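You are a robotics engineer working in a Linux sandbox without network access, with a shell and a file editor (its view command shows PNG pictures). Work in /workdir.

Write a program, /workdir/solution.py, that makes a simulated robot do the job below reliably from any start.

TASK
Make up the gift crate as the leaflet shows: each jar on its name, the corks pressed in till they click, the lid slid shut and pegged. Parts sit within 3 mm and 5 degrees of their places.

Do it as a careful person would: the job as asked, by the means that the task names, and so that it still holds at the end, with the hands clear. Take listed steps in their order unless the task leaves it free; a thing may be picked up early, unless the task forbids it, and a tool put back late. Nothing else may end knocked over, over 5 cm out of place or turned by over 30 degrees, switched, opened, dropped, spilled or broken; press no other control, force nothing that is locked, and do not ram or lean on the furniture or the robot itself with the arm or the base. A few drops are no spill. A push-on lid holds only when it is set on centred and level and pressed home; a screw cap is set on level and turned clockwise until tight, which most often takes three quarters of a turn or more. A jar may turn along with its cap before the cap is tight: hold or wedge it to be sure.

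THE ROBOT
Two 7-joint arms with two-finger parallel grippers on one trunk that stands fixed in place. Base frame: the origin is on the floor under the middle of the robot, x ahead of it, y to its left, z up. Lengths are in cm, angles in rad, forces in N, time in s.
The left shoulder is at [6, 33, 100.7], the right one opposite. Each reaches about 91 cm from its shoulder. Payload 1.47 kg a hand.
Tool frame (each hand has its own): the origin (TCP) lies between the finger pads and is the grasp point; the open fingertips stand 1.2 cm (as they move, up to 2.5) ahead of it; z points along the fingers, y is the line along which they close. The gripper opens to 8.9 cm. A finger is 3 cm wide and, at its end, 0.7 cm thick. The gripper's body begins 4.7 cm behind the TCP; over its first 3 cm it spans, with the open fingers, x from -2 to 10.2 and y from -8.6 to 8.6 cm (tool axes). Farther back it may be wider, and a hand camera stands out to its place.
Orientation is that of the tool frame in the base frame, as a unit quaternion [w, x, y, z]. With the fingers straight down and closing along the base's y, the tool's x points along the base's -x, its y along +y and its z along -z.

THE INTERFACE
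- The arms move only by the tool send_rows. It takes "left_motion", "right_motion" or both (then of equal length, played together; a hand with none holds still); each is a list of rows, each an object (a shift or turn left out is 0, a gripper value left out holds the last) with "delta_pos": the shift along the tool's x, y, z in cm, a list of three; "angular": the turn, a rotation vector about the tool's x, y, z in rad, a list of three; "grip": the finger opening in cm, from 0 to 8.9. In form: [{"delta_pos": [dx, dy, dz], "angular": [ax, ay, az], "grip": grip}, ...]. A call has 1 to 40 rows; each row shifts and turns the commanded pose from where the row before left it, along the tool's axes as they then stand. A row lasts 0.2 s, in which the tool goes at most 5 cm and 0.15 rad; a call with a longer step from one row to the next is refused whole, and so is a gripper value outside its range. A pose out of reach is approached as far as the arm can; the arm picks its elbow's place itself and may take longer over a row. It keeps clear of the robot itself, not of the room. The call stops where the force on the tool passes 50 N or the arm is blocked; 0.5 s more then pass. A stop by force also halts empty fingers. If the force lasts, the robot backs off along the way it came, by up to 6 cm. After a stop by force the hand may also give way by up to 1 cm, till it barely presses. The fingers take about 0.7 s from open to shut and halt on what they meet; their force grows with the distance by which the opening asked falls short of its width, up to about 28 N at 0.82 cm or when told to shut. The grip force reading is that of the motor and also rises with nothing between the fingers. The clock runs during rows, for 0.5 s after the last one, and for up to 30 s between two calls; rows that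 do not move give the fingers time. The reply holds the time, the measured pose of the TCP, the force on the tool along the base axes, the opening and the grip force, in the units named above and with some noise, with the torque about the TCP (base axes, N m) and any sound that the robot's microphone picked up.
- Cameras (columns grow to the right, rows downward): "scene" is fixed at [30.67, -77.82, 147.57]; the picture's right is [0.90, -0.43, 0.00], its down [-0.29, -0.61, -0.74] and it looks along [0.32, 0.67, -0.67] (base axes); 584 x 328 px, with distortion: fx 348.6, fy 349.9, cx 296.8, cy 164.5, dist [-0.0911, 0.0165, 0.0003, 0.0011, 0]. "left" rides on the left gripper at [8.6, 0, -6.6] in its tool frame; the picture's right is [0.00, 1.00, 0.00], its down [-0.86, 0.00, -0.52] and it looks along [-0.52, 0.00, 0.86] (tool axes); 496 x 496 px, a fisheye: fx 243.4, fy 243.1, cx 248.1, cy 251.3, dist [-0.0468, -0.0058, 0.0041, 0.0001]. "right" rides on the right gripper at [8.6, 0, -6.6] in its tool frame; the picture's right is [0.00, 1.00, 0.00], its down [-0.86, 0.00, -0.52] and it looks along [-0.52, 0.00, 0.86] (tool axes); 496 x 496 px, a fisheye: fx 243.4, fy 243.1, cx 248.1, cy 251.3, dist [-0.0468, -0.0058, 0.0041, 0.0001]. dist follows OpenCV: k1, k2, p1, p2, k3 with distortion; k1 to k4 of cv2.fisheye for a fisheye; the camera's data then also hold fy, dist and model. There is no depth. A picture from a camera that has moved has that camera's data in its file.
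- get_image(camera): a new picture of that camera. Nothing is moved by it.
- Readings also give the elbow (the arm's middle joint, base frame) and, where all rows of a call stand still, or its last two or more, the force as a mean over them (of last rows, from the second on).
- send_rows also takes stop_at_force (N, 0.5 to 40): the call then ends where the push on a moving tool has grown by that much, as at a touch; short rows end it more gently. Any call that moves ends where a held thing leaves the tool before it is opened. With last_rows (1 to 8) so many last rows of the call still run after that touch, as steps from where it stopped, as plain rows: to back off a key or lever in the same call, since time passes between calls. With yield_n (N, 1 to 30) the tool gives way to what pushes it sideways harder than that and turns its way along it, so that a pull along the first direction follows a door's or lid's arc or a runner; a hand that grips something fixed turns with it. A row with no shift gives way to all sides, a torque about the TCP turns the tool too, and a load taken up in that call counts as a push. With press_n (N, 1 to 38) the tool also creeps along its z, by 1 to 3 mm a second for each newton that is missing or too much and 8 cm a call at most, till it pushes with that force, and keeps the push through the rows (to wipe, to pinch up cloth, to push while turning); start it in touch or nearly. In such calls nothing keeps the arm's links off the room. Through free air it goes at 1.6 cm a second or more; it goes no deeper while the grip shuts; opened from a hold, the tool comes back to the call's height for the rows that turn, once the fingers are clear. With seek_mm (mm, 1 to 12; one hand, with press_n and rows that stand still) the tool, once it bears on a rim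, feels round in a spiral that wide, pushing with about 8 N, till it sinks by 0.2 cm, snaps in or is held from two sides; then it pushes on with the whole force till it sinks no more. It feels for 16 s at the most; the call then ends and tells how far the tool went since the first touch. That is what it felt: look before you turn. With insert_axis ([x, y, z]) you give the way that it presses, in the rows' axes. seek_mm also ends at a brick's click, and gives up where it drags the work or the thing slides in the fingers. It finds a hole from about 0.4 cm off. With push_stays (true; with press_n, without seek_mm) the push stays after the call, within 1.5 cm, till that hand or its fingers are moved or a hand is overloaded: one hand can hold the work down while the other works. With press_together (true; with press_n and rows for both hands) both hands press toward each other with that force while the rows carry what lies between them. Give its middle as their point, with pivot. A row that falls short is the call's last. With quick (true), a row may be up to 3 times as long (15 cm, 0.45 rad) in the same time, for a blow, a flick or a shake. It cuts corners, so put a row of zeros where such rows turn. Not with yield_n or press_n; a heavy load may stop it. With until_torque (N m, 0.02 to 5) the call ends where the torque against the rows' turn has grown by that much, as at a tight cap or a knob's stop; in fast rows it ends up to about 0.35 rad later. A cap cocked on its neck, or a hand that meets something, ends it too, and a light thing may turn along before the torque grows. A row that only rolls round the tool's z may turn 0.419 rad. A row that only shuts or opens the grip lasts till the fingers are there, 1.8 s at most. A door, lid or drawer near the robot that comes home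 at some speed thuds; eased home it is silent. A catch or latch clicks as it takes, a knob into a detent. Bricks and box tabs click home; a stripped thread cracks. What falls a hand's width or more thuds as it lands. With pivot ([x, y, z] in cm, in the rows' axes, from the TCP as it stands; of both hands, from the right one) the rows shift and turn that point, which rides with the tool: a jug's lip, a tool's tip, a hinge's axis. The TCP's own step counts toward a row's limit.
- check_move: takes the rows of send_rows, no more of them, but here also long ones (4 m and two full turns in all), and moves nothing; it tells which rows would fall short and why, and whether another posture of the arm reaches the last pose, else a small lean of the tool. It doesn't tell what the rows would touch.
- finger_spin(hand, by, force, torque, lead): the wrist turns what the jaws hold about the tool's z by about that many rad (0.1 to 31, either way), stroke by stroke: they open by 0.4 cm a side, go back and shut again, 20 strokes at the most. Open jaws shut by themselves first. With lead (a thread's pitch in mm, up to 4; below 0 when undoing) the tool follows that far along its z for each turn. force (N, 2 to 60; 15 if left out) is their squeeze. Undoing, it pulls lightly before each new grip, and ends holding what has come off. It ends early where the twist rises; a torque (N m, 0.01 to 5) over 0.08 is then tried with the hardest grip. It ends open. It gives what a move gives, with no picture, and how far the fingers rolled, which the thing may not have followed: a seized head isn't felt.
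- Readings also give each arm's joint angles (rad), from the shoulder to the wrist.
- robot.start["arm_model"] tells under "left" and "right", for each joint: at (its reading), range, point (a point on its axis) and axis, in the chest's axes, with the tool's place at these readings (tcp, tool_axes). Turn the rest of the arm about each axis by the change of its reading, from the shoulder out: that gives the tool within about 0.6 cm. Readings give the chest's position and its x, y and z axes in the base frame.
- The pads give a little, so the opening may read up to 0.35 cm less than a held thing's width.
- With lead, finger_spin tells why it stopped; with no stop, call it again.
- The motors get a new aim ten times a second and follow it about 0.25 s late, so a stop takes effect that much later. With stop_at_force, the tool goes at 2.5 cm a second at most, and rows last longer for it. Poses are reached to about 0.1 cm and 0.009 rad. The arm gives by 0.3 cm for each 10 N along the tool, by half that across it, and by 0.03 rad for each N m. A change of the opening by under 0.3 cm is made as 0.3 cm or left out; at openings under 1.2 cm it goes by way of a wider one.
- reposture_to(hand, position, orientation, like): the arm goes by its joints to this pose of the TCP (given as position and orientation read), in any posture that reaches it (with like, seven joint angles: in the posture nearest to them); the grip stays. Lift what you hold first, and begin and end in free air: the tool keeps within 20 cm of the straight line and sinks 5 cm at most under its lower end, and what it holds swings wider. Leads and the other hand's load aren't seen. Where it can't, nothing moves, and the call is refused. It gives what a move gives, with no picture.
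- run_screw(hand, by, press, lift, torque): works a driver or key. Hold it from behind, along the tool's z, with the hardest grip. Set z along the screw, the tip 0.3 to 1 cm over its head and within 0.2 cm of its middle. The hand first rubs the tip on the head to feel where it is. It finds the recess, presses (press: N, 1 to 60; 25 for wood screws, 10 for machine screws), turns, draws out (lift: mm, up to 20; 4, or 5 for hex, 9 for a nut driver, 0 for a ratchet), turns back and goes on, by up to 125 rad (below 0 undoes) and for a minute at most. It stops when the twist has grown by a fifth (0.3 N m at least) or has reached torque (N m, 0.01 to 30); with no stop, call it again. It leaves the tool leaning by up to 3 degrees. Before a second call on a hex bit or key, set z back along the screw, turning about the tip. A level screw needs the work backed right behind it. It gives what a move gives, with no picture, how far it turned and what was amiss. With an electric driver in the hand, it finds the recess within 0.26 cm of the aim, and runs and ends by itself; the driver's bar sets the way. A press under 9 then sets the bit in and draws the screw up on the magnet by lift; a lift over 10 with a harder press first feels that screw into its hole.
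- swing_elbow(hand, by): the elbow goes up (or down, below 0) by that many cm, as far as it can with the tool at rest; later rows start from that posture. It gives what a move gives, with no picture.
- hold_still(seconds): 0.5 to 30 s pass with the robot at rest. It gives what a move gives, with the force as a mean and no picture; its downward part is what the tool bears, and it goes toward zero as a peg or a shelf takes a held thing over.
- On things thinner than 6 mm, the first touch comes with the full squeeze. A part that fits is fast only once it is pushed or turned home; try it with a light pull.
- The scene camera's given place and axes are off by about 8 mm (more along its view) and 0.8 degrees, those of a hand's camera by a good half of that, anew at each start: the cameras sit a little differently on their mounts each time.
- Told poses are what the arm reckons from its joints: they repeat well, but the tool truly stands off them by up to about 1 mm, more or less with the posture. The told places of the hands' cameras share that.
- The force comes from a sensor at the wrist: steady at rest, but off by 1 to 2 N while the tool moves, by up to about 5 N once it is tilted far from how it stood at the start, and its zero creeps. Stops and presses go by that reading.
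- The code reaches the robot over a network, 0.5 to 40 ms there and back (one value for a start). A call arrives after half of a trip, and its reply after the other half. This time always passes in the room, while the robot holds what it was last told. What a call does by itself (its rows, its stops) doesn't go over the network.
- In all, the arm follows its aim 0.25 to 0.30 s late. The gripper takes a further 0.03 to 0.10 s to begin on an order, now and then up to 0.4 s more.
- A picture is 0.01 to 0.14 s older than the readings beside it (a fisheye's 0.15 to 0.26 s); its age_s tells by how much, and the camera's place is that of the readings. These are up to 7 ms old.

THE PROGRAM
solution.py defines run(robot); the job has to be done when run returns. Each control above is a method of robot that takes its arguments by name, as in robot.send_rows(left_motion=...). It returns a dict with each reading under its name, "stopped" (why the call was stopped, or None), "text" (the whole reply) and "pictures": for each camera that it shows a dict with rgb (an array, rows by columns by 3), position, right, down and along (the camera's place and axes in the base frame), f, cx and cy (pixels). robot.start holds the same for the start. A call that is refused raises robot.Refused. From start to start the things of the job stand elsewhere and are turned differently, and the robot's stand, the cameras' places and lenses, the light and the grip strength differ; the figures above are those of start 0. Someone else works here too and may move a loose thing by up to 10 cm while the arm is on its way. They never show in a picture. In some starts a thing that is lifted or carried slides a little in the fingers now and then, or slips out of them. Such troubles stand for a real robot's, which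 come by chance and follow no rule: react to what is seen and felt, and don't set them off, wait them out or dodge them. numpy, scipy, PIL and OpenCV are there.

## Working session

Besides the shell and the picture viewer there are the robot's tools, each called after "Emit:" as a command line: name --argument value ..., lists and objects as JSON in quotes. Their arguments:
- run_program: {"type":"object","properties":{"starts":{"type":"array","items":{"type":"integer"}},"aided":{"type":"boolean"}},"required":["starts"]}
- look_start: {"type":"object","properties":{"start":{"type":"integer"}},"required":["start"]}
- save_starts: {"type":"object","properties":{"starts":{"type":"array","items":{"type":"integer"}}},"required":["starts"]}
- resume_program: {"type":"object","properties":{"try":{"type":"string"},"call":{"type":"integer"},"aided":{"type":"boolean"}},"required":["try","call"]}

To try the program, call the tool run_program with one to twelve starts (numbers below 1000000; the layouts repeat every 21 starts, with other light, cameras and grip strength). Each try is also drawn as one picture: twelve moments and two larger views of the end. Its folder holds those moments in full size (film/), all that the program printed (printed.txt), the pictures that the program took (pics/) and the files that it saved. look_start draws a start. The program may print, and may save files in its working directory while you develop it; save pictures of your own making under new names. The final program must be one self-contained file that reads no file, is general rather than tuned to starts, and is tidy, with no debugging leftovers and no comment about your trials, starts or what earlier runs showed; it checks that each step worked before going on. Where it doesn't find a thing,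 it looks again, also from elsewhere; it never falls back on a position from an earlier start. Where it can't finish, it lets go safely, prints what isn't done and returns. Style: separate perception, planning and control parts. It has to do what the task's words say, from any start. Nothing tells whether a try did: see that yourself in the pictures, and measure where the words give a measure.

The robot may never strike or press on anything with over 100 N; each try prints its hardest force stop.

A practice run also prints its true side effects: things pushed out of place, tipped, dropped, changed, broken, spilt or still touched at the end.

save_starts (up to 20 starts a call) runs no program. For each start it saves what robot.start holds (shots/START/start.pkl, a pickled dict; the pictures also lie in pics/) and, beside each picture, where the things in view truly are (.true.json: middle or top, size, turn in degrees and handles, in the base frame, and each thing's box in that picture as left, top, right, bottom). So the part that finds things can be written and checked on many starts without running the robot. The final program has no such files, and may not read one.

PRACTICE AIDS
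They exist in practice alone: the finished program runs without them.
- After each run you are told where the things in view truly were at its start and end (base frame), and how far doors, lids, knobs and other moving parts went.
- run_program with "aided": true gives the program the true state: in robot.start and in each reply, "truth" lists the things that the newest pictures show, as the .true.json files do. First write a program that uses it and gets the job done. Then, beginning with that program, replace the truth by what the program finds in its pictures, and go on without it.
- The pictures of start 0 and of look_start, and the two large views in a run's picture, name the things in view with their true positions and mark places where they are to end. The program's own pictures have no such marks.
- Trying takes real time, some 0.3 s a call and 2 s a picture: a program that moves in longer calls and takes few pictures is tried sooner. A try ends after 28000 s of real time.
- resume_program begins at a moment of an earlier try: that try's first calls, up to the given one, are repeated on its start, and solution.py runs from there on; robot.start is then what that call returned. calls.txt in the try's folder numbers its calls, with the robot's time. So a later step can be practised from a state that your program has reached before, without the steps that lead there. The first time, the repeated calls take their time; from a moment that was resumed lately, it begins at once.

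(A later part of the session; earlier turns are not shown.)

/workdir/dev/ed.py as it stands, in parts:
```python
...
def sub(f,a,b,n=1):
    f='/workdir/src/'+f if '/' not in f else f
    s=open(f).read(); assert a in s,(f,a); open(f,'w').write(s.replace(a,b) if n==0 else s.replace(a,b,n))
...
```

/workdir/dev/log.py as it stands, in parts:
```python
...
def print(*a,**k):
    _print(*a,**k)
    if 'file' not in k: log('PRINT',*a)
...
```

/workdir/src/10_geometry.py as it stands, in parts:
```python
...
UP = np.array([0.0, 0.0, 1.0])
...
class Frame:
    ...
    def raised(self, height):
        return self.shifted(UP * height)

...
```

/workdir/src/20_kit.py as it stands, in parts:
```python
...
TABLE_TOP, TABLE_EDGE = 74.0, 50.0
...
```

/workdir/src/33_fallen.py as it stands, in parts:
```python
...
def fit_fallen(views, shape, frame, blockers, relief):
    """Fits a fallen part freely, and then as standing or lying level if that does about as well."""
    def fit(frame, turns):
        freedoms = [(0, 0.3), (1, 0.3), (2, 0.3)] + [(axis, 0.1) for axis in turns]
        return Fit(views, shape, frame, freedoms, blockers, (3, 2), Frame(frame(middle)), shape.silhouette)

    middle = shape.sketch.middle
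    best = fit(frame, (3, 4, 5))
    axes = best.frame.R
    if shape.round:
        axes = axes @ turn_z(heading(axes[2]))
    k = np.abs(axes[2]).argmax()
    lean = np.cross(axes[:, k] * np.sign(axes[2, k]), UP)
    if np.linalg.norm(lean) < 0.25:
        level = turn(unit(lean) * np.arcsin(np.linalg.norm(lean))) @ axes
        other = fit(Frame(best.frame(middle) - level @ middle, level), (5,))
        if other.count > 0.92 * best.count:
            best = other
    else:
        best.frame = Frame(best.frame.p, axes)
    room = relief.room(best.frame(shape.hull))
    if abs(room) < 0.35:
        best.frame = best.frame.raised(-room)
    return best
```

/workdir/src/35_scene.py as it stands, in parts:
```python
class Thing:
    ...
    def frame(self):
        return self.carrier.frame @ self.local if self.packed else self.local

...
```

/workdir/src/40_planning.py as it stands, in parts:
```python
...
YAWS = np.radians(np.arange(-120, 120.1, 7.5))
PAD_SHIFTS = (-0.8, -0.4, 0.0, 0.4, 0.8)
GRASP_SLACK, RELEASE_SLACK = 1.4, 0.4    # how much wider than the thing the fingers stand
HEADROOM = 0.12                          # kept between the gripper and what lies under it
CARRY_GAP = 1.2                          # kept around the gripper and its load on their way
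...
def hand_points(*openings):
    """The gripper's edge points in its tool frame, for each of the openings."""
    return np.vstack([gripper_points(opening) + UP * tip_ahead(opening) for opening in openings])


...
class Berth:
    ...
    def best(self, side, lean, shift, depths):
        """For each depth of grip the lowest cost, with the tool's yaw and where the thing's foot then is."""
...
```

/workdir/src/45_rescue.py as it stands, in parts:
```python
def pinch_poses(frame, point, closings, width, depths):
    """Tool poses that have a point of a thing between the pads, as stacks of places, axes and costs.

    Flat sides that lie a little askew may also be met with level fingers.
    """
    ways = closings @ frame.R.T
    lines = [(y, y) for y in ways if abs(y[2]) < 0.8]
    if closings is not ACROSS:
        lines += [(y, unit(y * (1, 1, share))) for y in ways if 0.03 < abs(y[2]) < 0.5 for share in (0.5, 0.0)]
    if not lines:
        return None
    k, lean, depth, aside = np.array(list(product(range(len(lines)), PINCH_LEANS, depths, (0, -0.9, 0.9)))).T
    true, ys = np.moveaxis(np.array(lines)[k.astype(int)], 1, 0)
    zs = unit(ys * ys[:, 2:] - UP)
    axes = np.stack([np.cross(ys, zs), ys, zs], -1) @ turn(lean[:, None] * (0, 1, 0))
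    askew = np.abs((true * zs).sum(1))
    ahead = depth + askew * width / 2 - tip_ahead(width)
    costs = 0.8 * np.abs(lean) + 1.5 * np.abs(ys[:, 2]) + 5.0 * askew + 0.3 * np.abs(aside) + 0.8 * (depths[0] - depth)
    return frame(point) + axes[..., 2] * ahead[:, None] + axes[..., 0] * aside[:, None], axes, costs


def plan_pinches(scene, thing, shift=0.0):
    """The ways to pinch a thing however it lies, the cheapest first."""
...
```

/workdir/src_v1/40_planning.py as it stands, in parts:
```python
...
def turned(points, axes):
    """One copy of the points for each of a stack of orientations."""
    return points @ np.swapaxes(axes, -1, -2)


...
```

```bash
cd /workdir && cat src/60_job.py; cat dev/force.py dev/log.py dev/rs.py dev/b.sh; cat dev/t.py
```

```text
# ======================================================================================
# The job
# ======================================================================================

SET_DOWN_OFFSETS = list(product(np.arange(-0.75, 0.8, 0.25), repeat=2))
CORK_OFFSETS = list(product((-0.15, 0.0, 0.15), repeat=2))
JAR_DEPTHS, CORK_DEPTHS, PEG_DEPTHS = (1.4, 1.1, 0.9, 0.7), (1.0, 0.8, 0.6), (1.3, 1.0)
JAR_TOLERANCE = 0.14
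TRIES = 6


class Job:
    def __init__(self, robot):
        self.scene = Scene()
        self.crate = self.scene.crate = self.scene.add("crate", CRATE, Frame.upright(70.0, 0.0, TABLE_TOP, -np.pi / 2))
        self.arms = Arms(robot, self.scene)
        self.eyes = Surveyor(self.arms, self.scene)
        self.base = self.crate    # what things are being put into: the crate, and at the end its lid
        self.origin = None        # where the thing in hand was taken from

    # ---- taking and leaving ----

    def take(self, thing, plan):
        """Takes a thing as planned, after a last look from just above it; gives the hand."""
        def clear(by):
            return (thing.frame @ plan.grip).shifted(way * (depth + by))

        hand, pose = self.arms.use(plan.side), thing.frame @ plan.grip
        way = way_out(pose.R)
        depth = np.clip(((thing.frame(thing.shape.hull) - pose(tip_ahead(plan.width) * UP)) @ way).max(), 1.2, 3.0)
        view = hand.look(clear(2.5), plan.opening)
        need(self.scene.track(view, thing) and not self.scene.missing(view), f"the {thing.name} or a neighbour has moved")
        hand.move(clear(1.0), pace=1.0)
        pose = thing.frame @ plan.grip
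        need(hand.creep(pose, 6.0) or np.linalg.norm(hand.pose.p - pose.p) < 0.2,
             f"the fingers met something on their way to the {thing.name}")
        need(hand.close_on(plan), f"the fingers did not close on the {thing.name}")
        hand.hold, hand.held_width = plan.grip.inverse(), hand.opening
        hand.hold.p[::2] -= pose.local(hand.pose.p)[::2]
        self.scene.held, self.origin = thing, thing.frame
        hand.rise(2.0 * (thing is not self.crate), 0.8)
        return hand

    def leave(self, hand, slack=RELEASE_SLACK, carrier=None, rise=3.0):
        thing, hand.hold, self.scene.held = self.scene.held, None, None
        thing.set(thing.frame, carrier)
        hand.grip(hand.opening + slack)
        hand.rise(rise)

    def set_down(self, hand, frame):
        """Stands what the hand holds on the table or in its stand."""
        thing = self.scene.held
        hand.travel(frame.raised(3.0) @ hand.hold.inverse())
        if thing.shape.stand:
            self.eyes.check_hold(hand)
        pose = frame @ hand.hold.inverse()
        hand.move(pose.raised(3.0), pace=1.0)
        if hand.creep(pose.raised(0.4), 3.0):
            hand.creep(pose.raised(-0.4), 3.0, 0.1)
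        self.leave(hand, GRASP_SLACK)
        thing.set(frame)

    def hand_over(self, giver, pinch, plan):
        """Passes what one hand holds out to the other; gives the other."""
        thing, taker = self.scene.held, self.arms.other(giver)
        pose = thing.frame @ plan.grip
        taker.travel(pose.shifted(-7.0 * pose.R[:, 2]), plan.opening)
        if not (taker.creep(pose, 4.0, 0.4) and taker.close_on(plan)):
            taker.back_off(7.0)
            raise Mishap(f"the {thing.name} could not be passed over")
        giver.hold = None
        giver.grip(pinch.opening)
        giver.back_off(7.0)
        taker.hold, taker.held_width = plan.grip.inverse(), taker.opening
        self.origin = thing.home if thing.stand else plan.journey[-1]
        giver.park()
        return taker

    def retrieve(self, thing, options):
        """Gets a thing, however it lies, into a hand by one of the options; gives the hand and the option.

        Failing that it only gets the thing out into the open, and gives nothing.
        """
        plan = plan_taking(self.scene, thing, options)
        if plan:
            return self.take(thing, plan), plan
        pinches = plan_pinches(self.scene, thing)
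        handover = plan_handover(thing.shape, pinches, options)
        if handover:
            pinch, plan, meeting = handover
            giver = self.take(thing, pinch)
            giver.travel(meeting @ pinch.grip)
            return self.hand_over(giver, pinch, plan), plan
        for pinch in pinches[:20]:
            frame = plan_layout(self.scene, thing, pinch)
            if frame:
                self.set_down(self.take(thing, pinch), frame)
                return None, None
        way = plan_shove(self.scene, thing)
        need(way is not None, f"no way to get at the {thing.name}")
        self.shove(thing, way, 0.0)
        thing.set(thing.frame.shifted(way))
        return None, None

    def aim(self, hand, place):
        """The tool's pose that has what it holds at a place in the crate."""
        return self.base.frame @ place @ hand.hold.inverse()

    def hover(self, hand, place, check_hold=True):
        """Brings what the hand holds over a place in the crate, following the crate if it has moved."""
        for _ in range(3):
            if self.scene.track(hand.look(self.aim(hand, place)), self.base):
                if check_hold:
                    self.eyes.check_hold(hand)
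                return hand.move(self.aim(hand, place), pace=1.0)
            self.eyes.locate(self.crate, hand)
            self.arms.use(hand.side)
        raise Mishap("the crate can't be made out")

    def lower(self, hand, place, force):
        """Lowers what the hand holds onto a place till it bears; gives how far above the place it stays."""
        if hand.creep(self.aim(hand, place.raised(0.5)), force, 0.3):
            hand.creep(self.aim(hand, place.raised(-0.3)), force, 0.1)
        return self.above(hand, place)

    def above(self, hand, place):
        return hand.pose.p[2] - self.aim(hand, place).p[2]

    # ---- round things ----

    def fetch(self, thing, foot, depths, offsets=((0.0, 0.0),), max_drop=0.0):
        """Takes a round thing that is to go to a foot in the crate; gives the hand and where to let go.

        One that has fallen over, or that no hand can bring there at once, is first stood on the table.
        """
        scene = self.scene
        for _ in range(5):
            self.eyes.locate(thing)
            target = Berth(scene, thing, self.base.frame @ Frame(foot), thing.shape.width + RELEASE_SLACK, (0.25, 0.12),
                           offsets, max_drop)
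            if thing.upright:
                thing.set(Frame(thing.frame.p))
                plan, halfway = plan_move(scene, thing, target, depths)
                hand, plan = (self.take(thing, plan), plan) if plan else self.retrieve(thing, [])
            else:
                halfway = thing.shape is not PEG
                if halfway:
                    spots = need(free_spots(scene, thing, MIDDLE + (3.0, 8.0, 0.0), 3.6), "the table is crowded")
                    target = source_berth(scene, thing, Frame(spots[0]))
                hand, plan = self.retrieve(thing, round_options(target, depths[0]))
            if hand and not halfway:
                return hand, self.base.frame.inverse() @ plan.journey[-1]
            if hand:
                self.set_down(hand, plan.journey[-1])
        raise Mishap(f"the {thing.name} could not be brought over")

    def shove(self, thing, way, opening):
        """Draws a thing along a way with the fingertips on its top."""
        hand = self.bear_on(thing, opening, way)
        hand.press(4.0, 1.0, way)
        hand.rise(3.0)

    def bear_on(self, thing, opening, way=0.0):
        """Sets the fingertips of a hand on a thing's top; gives the hand."""
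        plan = need(plan_press(self.scene, thing, opening, way), f"no way to get at the {thing.name}")
        hand = self.arms.use(plan.side)
        hand.travel(plan.pose.raised(3.0), grip=opening)
        need(not hand.creep(plan.pose.raised(0.7), 3.0) or not hand.creep(plan.pose.raised(-0.5), 3.0, 0.1),
             f"the {thing.name} is not under the fingers")
        return hand

    def measure_jar(self, jar):
        """Sees where a jar stands in the crate; gives the thing that makes its top."""
        scene = self.scene
        cork = scene.cork_on(jar)
        for back, yaw in ((6.0, None), (8.0, 0.6), (8.0, -0.6)):
            hand = self.arms.nearer(self.crate.frame.p * (1, 0, 0) + (0, 4 - jar.local.p[0], 0))
            view = hand.look_at(jar.frame.p, 20.0, yaw, back)
            if not scene.track(view, self.crate):
                self.eyes.locate(self.crate)
            elif scene.track(view, cork or jar, 1.1):
                jar.local = Frame((*(cork or jar).local.p[:2], FLOOR))
                return cork or jar
        raise Mishap(f"the {jar.name} is not seen in its cell")

    # ---- the steps ----

    def wake(self):
        for hand in self.arms.hands.values():
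            hand.reposture(PARKED[hand.side])

    def bring_crate_near(self):
        self.eyes.locate(self.crate)
        plan = plan_drag(self.scene)
        if plan:
            hand = self.take(self.crate, plan)
            hand.creep(plan.journey[-1] @ hand.hold.inverse(), 15.0, 0.5, 0.02)
            self.leave(hand, 1.2)
            self.crate.set(Frame.upright(*self.crate.frame.p[:2], TABLE_TOP, self.crate.frame.yaw))
            self.eyes.locate(self.crate, hand)

    def fit_divider(self, shape, seat):
        divider = min(self.scene.loose(shape), key=lambda thing: thing.upright and not thing.lost)
        self.eyes.locate(divider)
        hand, plan = self.retrieve(divider, divider_options(self.scene, divider, seat))
        need(hand, f"the {divider.name} had to be got into the open")
        above, askew, square, down = (self.crate.frame.inverse() @ frame for frame in plan.journey)
        for _ in range(3):
            self.hover(hand, above)
            if hand.creep(self.aim(hand, askew), 3.0, 0.4) and hand.creep(self.aim(hand, square), 10.0):
                self.scene.track(hand.look(), self.crate)
                hand.move(self.aim(hand, square), pace=1.0)
                if self.lower(hand, down, 6.0) < 0.3:
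                    self.leave(hand, 1.3, self.crate)
                    divider.local = down
                    return
            hand.rise(-self.above(hand, above), 0.5)
        raise Mishap(f"the {divider.name} did not go down its guides")

    def pack_jar(self, name):
        jar = self.scene.of(JARS[name])[0]
        if jar.lost:
            self.eyes.locate(jar)
        if jar.upright and np.linalg.norm(jar.frame.p - self.crate.frame(CELLS[name])) < 1.6:
            return jar.set(jar.frame, self.crate)
        hand, place = self.fetch(jar, CELLS[name], JAR_DEPTHS, SET_DOWN_OFFSETS, 0.45)
        for failed in (False, True, True):
            self.hover(hand, place.raised(RIM + 0.9 - FLOOR), failed)
            if hand.creep(self.aim(hand, place.raised(1.2)), 5.0, 0.5):
                hand.move(self.aim(hand, place.raised(1.0)), pace=1.0)
                hand.creep(self.aim(hand, place.raised(-0.1 if place.p[2] < FLOOR + 0.1 else 0.0)), 3.0, 0.12)
                self.leave(hand, carrier=self.crate, rise=4.0)
                jar.local = Frame((*place.p[:2], FLOOR))
                return
        raise Mishap(f"the {jar.name} caught on its way in")

    def centre_jar(self, name):
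        """The fingers leave no room to set a jar down in the middle of every cell, so it is drawn there by its top."""
        jar = self.scene.of(JARS[name])[0]
        drag = way = np.zeros(3)
        for count in range(5):
            top = self.measure_jar(jar)
            lag, way = drag - way, self.crate.frame(CELLS[name]) - jar.frame.p
            if np.linalg.norm(way) < JAR_TOLERANCE * (1 + 0.15 * count):
                return
            drag = way + (np.clip(lag + 0.7 * way, -0.3, 0.3) if count else 0.1 * unit(way))
            self.shove(top, drag, 2.4)
        raise Mishap(f"the {jar.name} stays off its name")

    def set_cork(self, name):
        cork, jar = self.scene.loose(CORK)[0], self.scene.of(JARS[name])[0]
        seat = jar.local.p + UP * (OPEN_HEIGHT - CORK_PLUG + 0.15)
        hand, place = self.fetch(cork, seat, CORK_DEPTHS, CORK_OFFSETS)
        for failed in (False, True, True):
            self.hover(hand, place.raised(4.2), failed)
            hand.creep(self.aim(hand, place.raised(1.2)), 5.0, 0.5)
            if self.lower(hand, place, 6.0) < 0.35:
                self.leave(hand, carrier=self.crate)
                cork.local = Frame(seat)
                return
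        raise Mishap(f"the cork does not enter the {jar.name}")

    def press_cork(self, name):
        jar = self.scene.of(JARS[name])[0]
        cork = self.measure_jar(jar)
        hand = self.bear_on(cork, 0.0)
        heard = hand.clicks
        for force in (20.0, 30.0, 37.0):
            hand.press(force)
            if hand.clicks > heard:
                break
        hand.rise(3.0)
        need(hand.clicks > heard, f"the cork of the {jar.name} did not click")
        cork.local = jar.local.raised(OPEN_HEIGHT - CORK_PLUG)

    def brace(self, hand):
        """Stands shut fingers just behind the crate's high end, so that it can't slide away from the lid."""
        def pose():
            tips = self.crate.frame((CRATE.plan[:, 0].min() - FINGER_THICK - 0.25, 0.0, 4.7))
            return need(plan_touch(hand.side, tips, self.crate.frame.yaw + np.pi / 2), "the crate's end is out of reach")

        need(self.scene.track(hand.look_at(self.crate.frame.p, 24.0), self.crate), "the crate has moved")
        hand.travel(pose().raised(5.0), grip=0.0)
        need(hand.creep(pose(), 4.0, 0.5), "the fingers met something behind the crate")

    def start_lid(self):
        """Lays the lid's leading edge on the crate's low end and feeds it into the grooves till they carry it."""
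        def along(out, up):
            return self.aim(hand, LID_SHUT.shifted((out, 0.0, up)))

        lid = self.scene.of(LID)[0]
        self.eyes.locate(self.crate)
        self.eyes.locate(lid)
        hand = self.take(lid, need(plan_lid(self.scene, lid), "no way to bring the lid to the crate"))
        for sink in (0.05, 0.3, -0.15):
            hand.travel(along(LID_TRAVEL + 2.0, 0.7))
            self.eyes.check_hold(hand)
            self.brace(self.arms.other(hand))
            hand.move(along(LID_TRAVEL + 2.0, 0.7), pace=1.0)
            if hand.creep(along(LID_TRAVEL - 1.3, 0.7), 3.0, 0.2):
                hand.creep(along(LID_TRAVEL - 1.3, -sink), 4.0, 0.1)
                if hand.creep(along(LID_TRAVEL - 4.0, -sink), 4.0, 0.15) and hand.creep(along(LID_TRAVEL - 9.0, 0.0), 5.0):
                    self.leave(hand, 1.2, self.crate)
                    lid.local = LID_SHUT.shifted((LID_TRAVEL - 9.0, 0.0, 0.0))
                    return
            hand.creep(along(LID_TRAVEL + 2.0, 0.0), 10.0)
        raise Mishap("the lid does not enter its grooves")

    def shut_lid(self):
< truncated lines 310-347 >
...) < 0.45:
                self.leave(hand, 0.8, self.crate)
                return
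            hand.rise(PEG_SHANK + 1.2 - self.above(hand, place), 0.5)
        raise Mishap("the peg does not go into its hole")

    def steps(self):
        """The leaflet's steps in order, as (what it is, method, arguments)."""
        steps = [("getting ready", self.wake)]
        steps += [(f"calibrating the {side} camera", self.eyes.calibrate, side) for side in SIDES[::-1]]
        steps += [("finding the parts", self.eyes.survey), ("bringing the crate within reach", self.bring_crate_near),
                  ("the long divider", self.fit_divider, LONG_DIVIDER, Frame((0, 0, FLOOR)))]
        steps += [(f"short divider {k + 2}", self.fit_divider, SHORT_DIVIDER, Frame.upright(k * PITCH, 0, FLOOR, np.pi / 2))
                  for k in (-1, 0, 1)]
        steps += [("bringing the crate within reach", self.bring_crate_near)]
        for name in CELLS:
            steps += [(f"the {name} jar", step, name) for step in (self.pack_jar, self.centre_jar)]
        for name in FRONT_ROW:
            steps += [(f"the {name} jar's cork", step, name) for step in (self.set_cork, self.press_cork)]
        steps += [("the last check of the jars", self.centre_jar, name) for name in CELLS]
        steps += [("the lid", self.start_lid), ("the lid", self.shut_lid)]
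        return steps + [(f"peg {k + 1}", self.set_peg, hole) for k, hole in enumerate(HOLES)]

    def let_go(self):
        """Puts back what is in a hand, and takes both hands out of the way."""
        for hand in sorted(self.arms.hands.values(), key=lambda hand: hand.hold is not None):
            if hand.hold:
                self.set_down(hand, self.origin)
            hand.park()

    def attempt(self, what, step, *arguments):
        """Tries a step several times; tells whether it worked."""
        for count in range(TRIES + 1):
            try:
                if count:
                    self.let_go()
                if count < TRIES:
                    step(*arguments)
                    return True
            except Mishap as mishap:
                print(f"Trouble with {what}: {mishap}.")
        return False

    def run(self):
        steps = self.steps()
        while steps and self.attempt(*steps[0]):
            steps.pop(0)
        self.attempt("clearing the hands", self.let_go)
        undone = ", ".join(dict.fromkeys(what for what, *_ in steps))
        print(f"Not done: {undone}." if steps else "The crate is made up.")


def run(robot):
    Job(robot).run()
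# practice: lets things fall 0.5-6 s after they are lifted; a part that can't be recovered is skipped
import os
RNG=np.random.default_rng(int(os.getcwd().split('start')[-1])+1000*int(os.path.basename(os.getcwd())[:3]))
ODDS={'fit_divider':0.5,'pack_jar':0.5,'set_cork':0.4,'start_lid':0.5,'set_peg':0.6}
ARMED=[False]; DUE=[None]; SPAN=[0.5,6.0]
_close=Hand.close_on
def close_on(h,plan):
    r=_close(h,plan)
    if r and ARMED[0]: ARMED[0]=False; DUE[0]=LAST[0]['time_s']+RNG.uniform(*SPAN)
    return r
Hand.close_on=close_on
_send=Hand.send
def send(h,rows,goal=None,**o):
    if not h.hold and not h.scene.held and not ARMED[0] and 'close_on' not in where(): DUE[0]=None
    if h.hold and DUE[0] is not None and not o:
        k=max(0,int((DUE[0]-LAST[0]['time_s'])/0.2)-1)
        if k<len(rows):
            DUE[0]=None; rows=[dict(r) for r in rows[:k+3]]; rows[k]['grip']=h.opening+0.7; name=h.scene.held.name
            try: _send(h,rows+[{}],None); _send(h,[{'grip':0.0},{},{},{}],None)
            finally: log('DROP',name,'call',NCALL[0],h.pose.p)
            raise Mishap('the forced drop left it in the fingers')
    return _send(h,rows,goal,**o)
Hand.send=send
_attempt=DevJob.attempt
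def attempt(s,what,step,*a):
    if step==s.let_go: return _attempt(s,what,step,*a)
    ARMED[0]=RNG.random()<ODDS.get(step.__name__,0); DUE[0]=None
    try: ok=_attempt(s,what,step,*a)
    except (IndexError,ValueError) as e:
        log('ERROR',traceback.format_exc()); ok=False
    if not ok:
        log('GAVEUP',what,step.__name__); _print('gave up',what)
        if step.__name__ not in ('pack_jar','centre_jar','set_cork','press_cork','set_peg'): return False
        s.scene.things=[t for t in s.scene.things if not t.lost]
    return True
DevJob.attempt=attempt
def print(*a,**k):
    if 'file' in k: return _print(*a,**k)
    log('PRINT',*a)
    if 'Trouble' not in str(a[0]): _print(*a)
# dev wrappers: log every call, keep every picture
import pickle,time,inspect,traceback
np.set_printoptions(precision=2,suppress=True,linewidth=170)
LOG=open('log.txt','w'); PICS=open('data.pkl','wb'); NP=[0]; TRUTH=[None]; NCALL=[0]; LAST=[None]
def log(*a): print(*a,file=LOG,flush=True)
_print=print
def print(*a,**k):
    _print(*a,**k)
    if 'file' not in k: log('PRINT',*a)
def where():
    return '>'.join([f'{f.function}:{f.lineno}' if f.function not in('send','call','attempt','run','wrapped') else '' for f in inspect.stack(0)[2:9] if f.function not in('send','call','attempt','run','wrapped','<module>','_run_code')][::-1])
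def things(o):
    t=o.get('truth'); return None if t is None else (t if isinstance(t,list) else t['things'])
class Spy:
    def __init__(s,r): s.r=r; s.start=r.start; s.Refused=r.Refused; s.job=None
    def get_image(s,camera):
        o=s.r.get_image(camera=camera); NCALL[0]+=1; h=s.job.arms.hands[camera]; sc=s.job.scene
        pic=dict(o['pictures'][camera]); pic['rgb']=cv2.imencode('.png',np.ascontiguousarray(pic['rgb']))[1]
        pickle.dump(dict(n=NP[0],side=camera,pic=pic,p=h.pose.p,opening=h.opening,err=h.mount_error,truth=things(o),where=where(),
            hold=None if not h.hold else (sc.held.name,h.hold.p,h.hold.R),state=state(s.job),things=[(t.name,t.frame.p,t.frame.R,t.packed) for t in sc.things]),PICS); PICS.flush()
        x=''
        if things(o):
            TRUTH[0]=things(o)
            h=next((q for q in s.job.arms.hands.values() if q.hold),h)
            if h.hold:
                c=sc.held.frame([0,0,np.mean([0,sc.held.shape.heights[1]])])
                T=[t for t in things(o) if sc.held.name in t['name']]
                if T: t=min(T,key=lambda t:np.linalg.norm(t['centre']-c)); x=f"held {sc.held.name} off {(t['centre']-c)@turn_z(h.pose.yaw)} tilt {t.get('tilt')}"
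        log(f'#{NCALL[0]} PIC {NP[0]} {camera[0]} {where()}',x); NP[0]+=1
        return o
    def __getattr__(s,n):
        def f(**k):
            try: o=getattr(s.r,n)(**k)
            except s.Refused as e:
                log('REFUSED',n,{a:np.round(b,2) if a in('position','orientation','like') else b for a,b in k.items() if 'motion' not in a},e); raise
            NCALL[0]+=1; LAST[0]=o
            if n=='check_move': log(f'#{NCALL[0]} check',o['text']); return o
            side=k.get('hand') or ('left' if 'left_motion' in k else 'right')
            w,x,y,z=o[side+'_orientation']; a=np.degrees(tool_angles(Rotation.from_quat([x,y,z,w]).as_matrix()))
            extra=' '.join(l for l in o['text'].split('\n') if any(q in l.lower() for q in('sound','click','thud','heard','seek','felt','sank','short of')))
            log(f"#{NCALL[0]} {o['time_s']:.0f}s {side[0]} {where()} p{np.array(o[side+'_position'])} a{np.round(a)} F{np.array(o[side+'_wrist_force'])} w{o[side+'_grip_width']} g{o[side+'_grasp_force']} J{np.round(o[side+'_joint angles'],1)}",o['stopped'] or '',extra)
            return o
        return f
def wrap_fn(name,show):
    fn=globals()[name]
    def wrapped(*a,**k):
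        t=time.process_time(); r=fn(*a,**k); log('  ',name,show(r,*a),'%.1fs'%(time.process_time()-t)); return r
    globals()[name]=wrapped
def dg(x): return int(round(np.degrees(x)))
def opt(o): return o and f'{o.side} c{o.cost:.1f} w{o.width:.1f}/{o.opening:.1f} {o.grip.p} z{o.grip.R[:,2]} y{o.grip.R[:,1]}'
wrap_fn('plan_move',lambda r,*a:f'{opt(r[0])} to {r[0] and r[0].journey[-1].p} halfway {r[1]}')
wrap_fn('plan_taking',lambda o,*a:f'{opt(o)} of {len(a[2])}')
wrap_fn('plan_pinches',lambda r,*a:f'{len(r)} {opt(r[0]) if r else ""}')
wrap_fn('plan_handover',lambda r,*a:r and f'{opt(r[0])} -> {opt(r[1])} at {r[2].p}')
wrap_fn('plan_layout',lambda r,*a:r and r.p)
wrap_fn('plan_shove',lambda r,*a:r)
wrap_fn('seek_fallen',lambda r,*a:f'score {r[0]:.2f} {r[1](a[1].sketch.middle)} tilt {dg(r[1].tilt)}')
_find=Surveyor.find_fallen
def find_fallen(s,t):
    _find(s,t); T=[u for u in TRUTH[0] or [] if t.name in u['name']]; u=T and min(T,key=lambda u:np.linalg.norm(u['centre']-t.middle))
    log('FOUND',t.name,'pic',NP[0]-4,t.middle,'crate',s.scene.crate.frame.local(t.middle),'tilt',dg(t.frame.tilt),u and f"true {u.get('tilt')} err {t.middle-u['centre']}")
Surveyor.find_fallen=find_fallen
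wrap_fn('plan_press',lambda o,*a:o and f'{o.side} c{o.cost:.1f} ln{dg(o.lean)} y{dg(o.yaw)} {a[3:]}')
wrap_fn('calibrate',lambda r,*a:f'{r[0][:3]} {np.degrees(r[0][3:])} {r[1].p} sh{r[2]:.2f} {a[2:]}')
_Fit=Fit
class Fit(_Fit):
    def __init__(s,views,shape,frame,*a,**k):
        _Fit.__init__(s,views,shape,frame,*a,**k); x=''
        if TRUTH[0] and shape is not CORK and s.frame.tilt<0.01:
            c=s.frame([0.4 if shape is CRATE else 0,0,shape.heights[1]/2]); t=min(TRUTH[0],key=lambda t:np.linalg.norm(t['centre']-c)); x=f"{t['name']} err {(c-t['centre'])[:2]}"
        log(f'   fit {shape.colour}{shape.radius:.0f} {s.frame.p} y{np.degrees(s.frame.yaw):.1f} t{np.degrees(s.frame.tilt):.1f} moved {s.frame.p-frame.p} n{s.count} sh{s.share:.2f} dbt{s.doubt.max():.2f}',x)
def state(job):
    sc=job.scene; F=lambda f:None if f is None else (f.p,f.R); SO=lambda L:[(F(s.frame),s.half,s.round) for s in L]
    return dict(things=[(t.name,F(t.local),t.packed,t.lost,SO(t.stand)) for t in sc.things],fixtures=SO(sc.fixtures),base=job.base.name,
        held=sc.things.index(sc.held) if sc.held else None,origin=F(job.origin),
        hands={k:(h.mount_error,h.height_error,F(h.pose),F(h.hold),h.opening) for k,h in job.arms.hands.items()})
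def shape_of(n): return {'crate':CRATE,'cork':CORK,'lid':LID,'long divider':LONG_DIVIDER,'short divider':SHORT_DIVIDER,'peg':PEG}.get(n) or JARS[n.split()[0]]
def restore(job,st):
    sc=job.scene; SO=lambda L:[Solid(Frame(*f),h,r) for f,h,r in L]; sc.things=[sc.crate]; sc.fixtures=SO(st['fixtures'])
    for n,f,packed,lost,stand in st['things']:
        t=sc.crate if n=='crate' else sc.add(n,shape_of(n),Frame())
        t.local,t.carrier,t.lost,t.stand=Frame(*f),sc.crate if packed else None,lost,SO(stand)
        t.home=t.frame
        if n==st['base']: job.base=t
    for k,h in job.arms.hands.items(): h.mount_error,h.height_error=st['hands'][k][:2]; h.aimed=h.pose
class DevJob(Job):
    first=0; last=999; skip=False
    def steps(s):
        s.all=Job.steps(s); return s.all[s.first:s.last]
    def let_go(s):
        s.note(); Job.let_go(s)
    def note(s):
        pickle.dump(dict(call=NCALL[0],step=s.k,state=state(s)),STATES); STATES.flush(); log('STEP',s.k,s.all[s.k][0],'after call',NCALL[0])
    def attempt(s,what,step,*a):
        if step!=s.let_go: s.k=s.k+1 if hasattr(s,'k') else s.first; s.note()
        return Job.attempt(s,what,step,*a)
STATES=open('states.pkl','wb')
RESUME=[None]; EXPERIMENT=[None]
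def run(robot):
    spy=Spy(robot); job=spy.job=DevJob(spy)
    if RESUME[0]:
        folder,call=RESUME[0][:2]
        with open('/workdir/runs/'+folder+'/states.pkl','rb') as f:
            while True:
                d=pickle.load(f)
                if d['call']==call: break
        restore(job,d['state']); job.first=d['step']; NCALL[0]=call
        if len(RESUME[0])>2: job.last=RESUME[0][2]
    try: EXPERIMENT[0](job) if EXPERIMENT[0] else job.run()
    except Exception as e:
        log(traceback.format_exc())
        try:
            for s in SIDES: spy.get_image(s)
        except Exception: pass
        print('FAILED',repr(e),traceback.extract_tb(e.__traceback__)[-1].name,'call',NCALL[0])
    print('cpu %.0f pics %d calls %d'%(time.process_time(),NP[0],NCALL[0]))
RESUME[0]=('019_start24',int([l for l in open('/workdir/runs/019_start24/log.txt') if l.startswith('STEP 5 ')][0].split()[-1]))
def ex(job):
    L,R=job.arms.hands['left'],job.arms.hands['right']
    C=np.array([58.,0,98])
    def trial(name,A,B,oa,ob):
        log('TRIAL',name)
        try:
            for h in (L,R): h.park()
            L.travel(A,oa); log('  L err',np.linalg.norm(L.pose.p-A.p).round(2))
            pre=B.shifted(-8*B.R[:,2]); R.travel(pre,ob); log('  R pre err',np.linalg.norm(R.pose.p-pre.p).round(2))
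            ok=R.creep(B,5,0.5); log('  RESULT',name,ok,np.linalg.norm(R.pose.p-B.p).round(2),np.linalg.norm(L.pose.p-A.p).round(2),[l for l in LAST[0]['text'].split('\n') if ':' not in l[:25]])
            R.look(); R.move(pre)
        except Mishap as m: log('  RESULT',name,'mishap',m)
    q=np.pi/4
    for off in (6,3.6):
        trial(f'divider off {off}',tool_at(C,tool_axes(0,0,q)if tool_axes(0,0,q)[1,2]<0 else tool_axes(0,0,-q),3.6),tool_at(C+(off,0,0),tool_axes(0,0,q) if tool_axes(0,0,q)[1,2]>0 else tool_axes(0,0,-q),2.0),3.6,2.0)
    a=tool_axes(np.pi/2,-q); b=tool_axes(-np.pi/2,-q)
    trial('jar outer',tool_at(C+a[:,2]*1.0,a,4.2),tool_at(C-b[:,2]*2.0,b,5.6),4.2,5.6)
    a=tool_axes(-np.pi/2,q)
    trial('jar inner',tool_at(C+a[:,2]*1.0,a,4.2),tool_at(C-b[:,2]*2.0,b,5.6),4.2,5.6)
    a=tool_axes(-np.pi/2,2*q); b=tool_axes(np.pi/2,2*q)@turn_z(np.pi/2)
    trial('opposed',tool_at(C+a[:,2]*0.5,a,3.5),tool_at(C+b[:,2]*0.5,b,4.9),3.5,4.9)
    b=tool_axes(np.pi/2,2*q)@turn_z(-np.pi/2)
    trial('opposed2',tool_at(C+a[:,2]*0.5,a,3.5),tool_at(C+b[:,2]*0.5,b,4.9),3.5,4.9)
    for s in SIDES: log([j['range'] for j in job.robot_start['arm_model'][s]['joints']] if 0 else '')
EXPERIMENT[0]=ex
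#!/bin/bash
cd /workdir; cat src/*.py $(for a in "$@"; do echo dev/$a.py; done) > solution.py; python3 -m py_compile solution.py
exec(open('/workdir/dev/lib.py').read()); exec(open('dev/cases.py').read())
C=cases('020_*')
for k in (17,29,31):
    run,n,name,p,T=C[k]; D=load(run); views=[V(D[n+j]) for j in range(1,5)]; sc=S(D[n]); t=[t for t in sc.things if t.lost][-1]
    first=S(D[min(22,n-1)])
    for u in sc.things: u.stand=[]
    sc.crate.stand=[s.placed(u.frame) for u in first.things if u.stand for s in u.shape.stand]
    score,f=seek_fallen(views,t.shape,sc.painted(t),Relief([s.grown(-0.1) for s in sc.solids(t)],0),np.array(T['centre']),10)
    fit=fit_fallen(views,t.shape,f,sc.solids(t),Relief(sc.solids(t),-0.1)); t.set(fit.frame); h=t.shape.plan[:,0].max()
    print(k,T,t.frame([(x,0,z) for x in (-h,h) for z in (0,3.6)])[:,2],fit.doubt)
    base,point,cl,w,dep=t.shape.pinches[3*(len(t.shape.pinches)//6)]; p,ax,c=pinch_poses(t.frame,point,cl,w,dep)
    pts=turned(hand_points(w,w+.7),ax)+p[:,None]; hull=(t.frame(t.shape.hull)-p[:,None])@ax
    fits=np.min([solid.gap(hull).min(1) for solid in hand_solids(w+0.4)],0)
    i=np.argsort(-pts[...,2].min(1))[:4]; print(pts[...,2].min(1)[i],fits[i],Relief(sc.solids(t),.1,73.88).room(pts)[i],within_reach('right',p,ax,8.4)[i])
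```

```bash
cd /workdir && export OMP_NUM_THREADS=1 && python3 - <<'E'
exec(open('dev/ed.py').read())
sub('src/45_rescue.py',"depths, (0, -0.9, 0.9)))).T","depths, PAD_PLACES))).T")
sub('src/45_rescue.py',"""    return frame(point) + axes[..., 2] * ahead[:, None] + axes[..., 0] * aside[:, None], axes, costs
""","""    p = frame(point) + axes[..., 2] * ahead[:, None] + axes[..., 0] * aside[:, None]
    lift = TABLE_TOP - 0.08 - (turned(hand_points(width), axes)[..., 2].min(1) + p[:, 2])
    return p + UP * np.clip(lift, 0.0, 0.2)[:, None], axes, costs
""")
sub('src/40_planning.py',"PAD_SHIFTS = (-0.8, -0.4, 0.0, 0.4, 0.8)\n","PAD_SHIFTS = (-0.8, -0.4, 0.0, 0.4, 0.8)\nPAD_PLACES = (-1.3, -0.8, 0.0, 0.8, 1.3)\n")
sub('src/33_fallen.py',"""    if abs(room) < 0.35:
        best.frame = best.frame.raised(-room)
    return best""","""    sunk = TABLE_TOP - best.frame(shape.hull)[:, 2].min()
    best.frame = best.frame.raised(max(sunk, -room * (abs(room) < 0.35)))
    return best""")
E
cat >> dev/t.py <<'E'
    import time; t0=time.process_time(); P=plan_pinches(sc,t); print('pinches',len(P),P and (P[0].side,P[0].cost),time.process_time()-t0)
E
python3 dev/t.py; sed -n 305,350p src/60_job.py
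```

```text
17 {'name': 'long divider', 'centre': [60.5, -6.9, 74.4], 'size': [25.5, 0.3, 3.6], 'yaw': -96.0, 'tilt': 99, 'foot_top_z': [74.0, 74.9]} [74.853 74.163 74.837 74.147] [0.008 0.033 0.028 0.004 0.014 0.001]
[74.054 74.054 73.996 73.996] [0.205 0.205 0.205 0.205] [-5.045 -4.985 -3.987 -4.446] [False  True  True False]
pinches 2 ('right', np.float64(2.563626953344215)) 2.3087554899999994
29 {'name': 'short divider', 'centre': [58.0, -36.2, 74.9], 'size': [12.7, 0.3, 3.6], 'yaw': 1.0, 'tilt': 117, 'foot_top_z': [74.0, 75.9]} [75.713 74.135 75.772 74.194] [0.022 0.01  0.024 0.01  0.006 0.003]
[74.286 74.286 74.165 74.165] [0.313 0.313 0.315 0.313] [-0.104 -0.104  0.285  0.285] [False  True  True False]
pinches 575 ('right', np.float64(1.9097895423515627)) 0.57280804
31 {'name': 'short divider', 'centre': [60.5, -21.4, 74.4], 'size': [12.7, 0.3, 3.6], 'yaw': -6.0, 'tilt': 98, 'foot_top_z': [74.0, 74.8]} [74.853 74.205 74.796 74.148] [0.029 0.009 0.029 0.018 0.008 0.002]
[74.065 74.065 74.01  74.01 ] [0.202 0.202 0.202 0.202] [ 0.185 -5.96  -5.365  0.13 ] [ True False False  True]
pinches 490 ('right', np.float64(0.9510389705583191)) 0.6412700800000017
                    return
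            hand.creep(along(LID_TRAVEL + 2.0, 0.0), 10.0)
        raise Mishap("the lid does not enter its grooves")

    def shut_lid(self):
        """Pushes the lid home with one finger; ungripped, it follows its grooves without wedging."""
        lid = self.scene.of(LID)[0]
        for _ in range(3):
            self.eyes.locate(self.crate, self.arms.hands["right"])
            view = self.arms.hands["right"].look_at(lid.frame((2.0, 0, 0)), 20.0)
            self.scene.track(view, self.crate)
            need(self.scene.track(view, lid), "the lid is not in its grooves")
            out = lid.local.p[0] - LID_SHUT.p[0]
            if out < 0.15:
                self.base = lid
                return
            plan = need(plan_lid(self.scene, lid), "no way to get at the lid")
            hand = self.arms.hands[plan.side]
            self.brace(self.arms.other(hand))
            start, end = (self.crate.frame @ LID_SHUT.shifted((x, 0.0, 0.2)) @ plan.grip for x in (out, -1.6))
            hand.travel(start.raised(3.0), grip=plan.opening)
            need(hand.creep(start), "the fingers met something on their way to the lid")
            for _ in range(4):
                hand.creep(end, 7.0, 0.5)
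                left = (hand.pose.p - end.p) @ self.crate.frame.R[:, 0]
                hand.move(end.shifted((left + 0.6) * self.crate.frame.R[:, 0]), pace=0.5)
                if left < 1.0:
                    break
            lid.local = LID_SHUT.shifted((max(0.0, left - 0.7), 0.0, 0.0))
            hand.rise(3.0)
            self.arms.use(hand.side)
        raise Mishap("the lid does not shut")

    def set_peg(self, hole):
        peg = self.scene.loose(PEG)[0]
        hand, place = self.fetch(peg, np.array([BAR_X, hole[1], BAR_TOP - PEG_SHANK]), PEG_DEPTHS)
        for _ in range(3):
            self.hover(hand, place.raised(PEG_SHANK + 1.2))
            if self.lower(hand, place, 4.0) > PEG_SHANK - 0.6:
                hand.press(10.0, seek_mm=5.0)
            if self.above(hand, place) < PEG_SHANK - 0.6:
                hand.press(10.0, 1.0 + 1.5 * max(0.0, self.above(hand, place)))
            if self.above(hand, place) < 0.45:
                self.leave(hand, 0.8, self.crate)
                return
            hand.rise(PEG_SHANK + 1.2 - self.above(hand, place), 0.5)
```

```bash
cd /workdir && dev/b.sh log force
```

```text
(no output)
```

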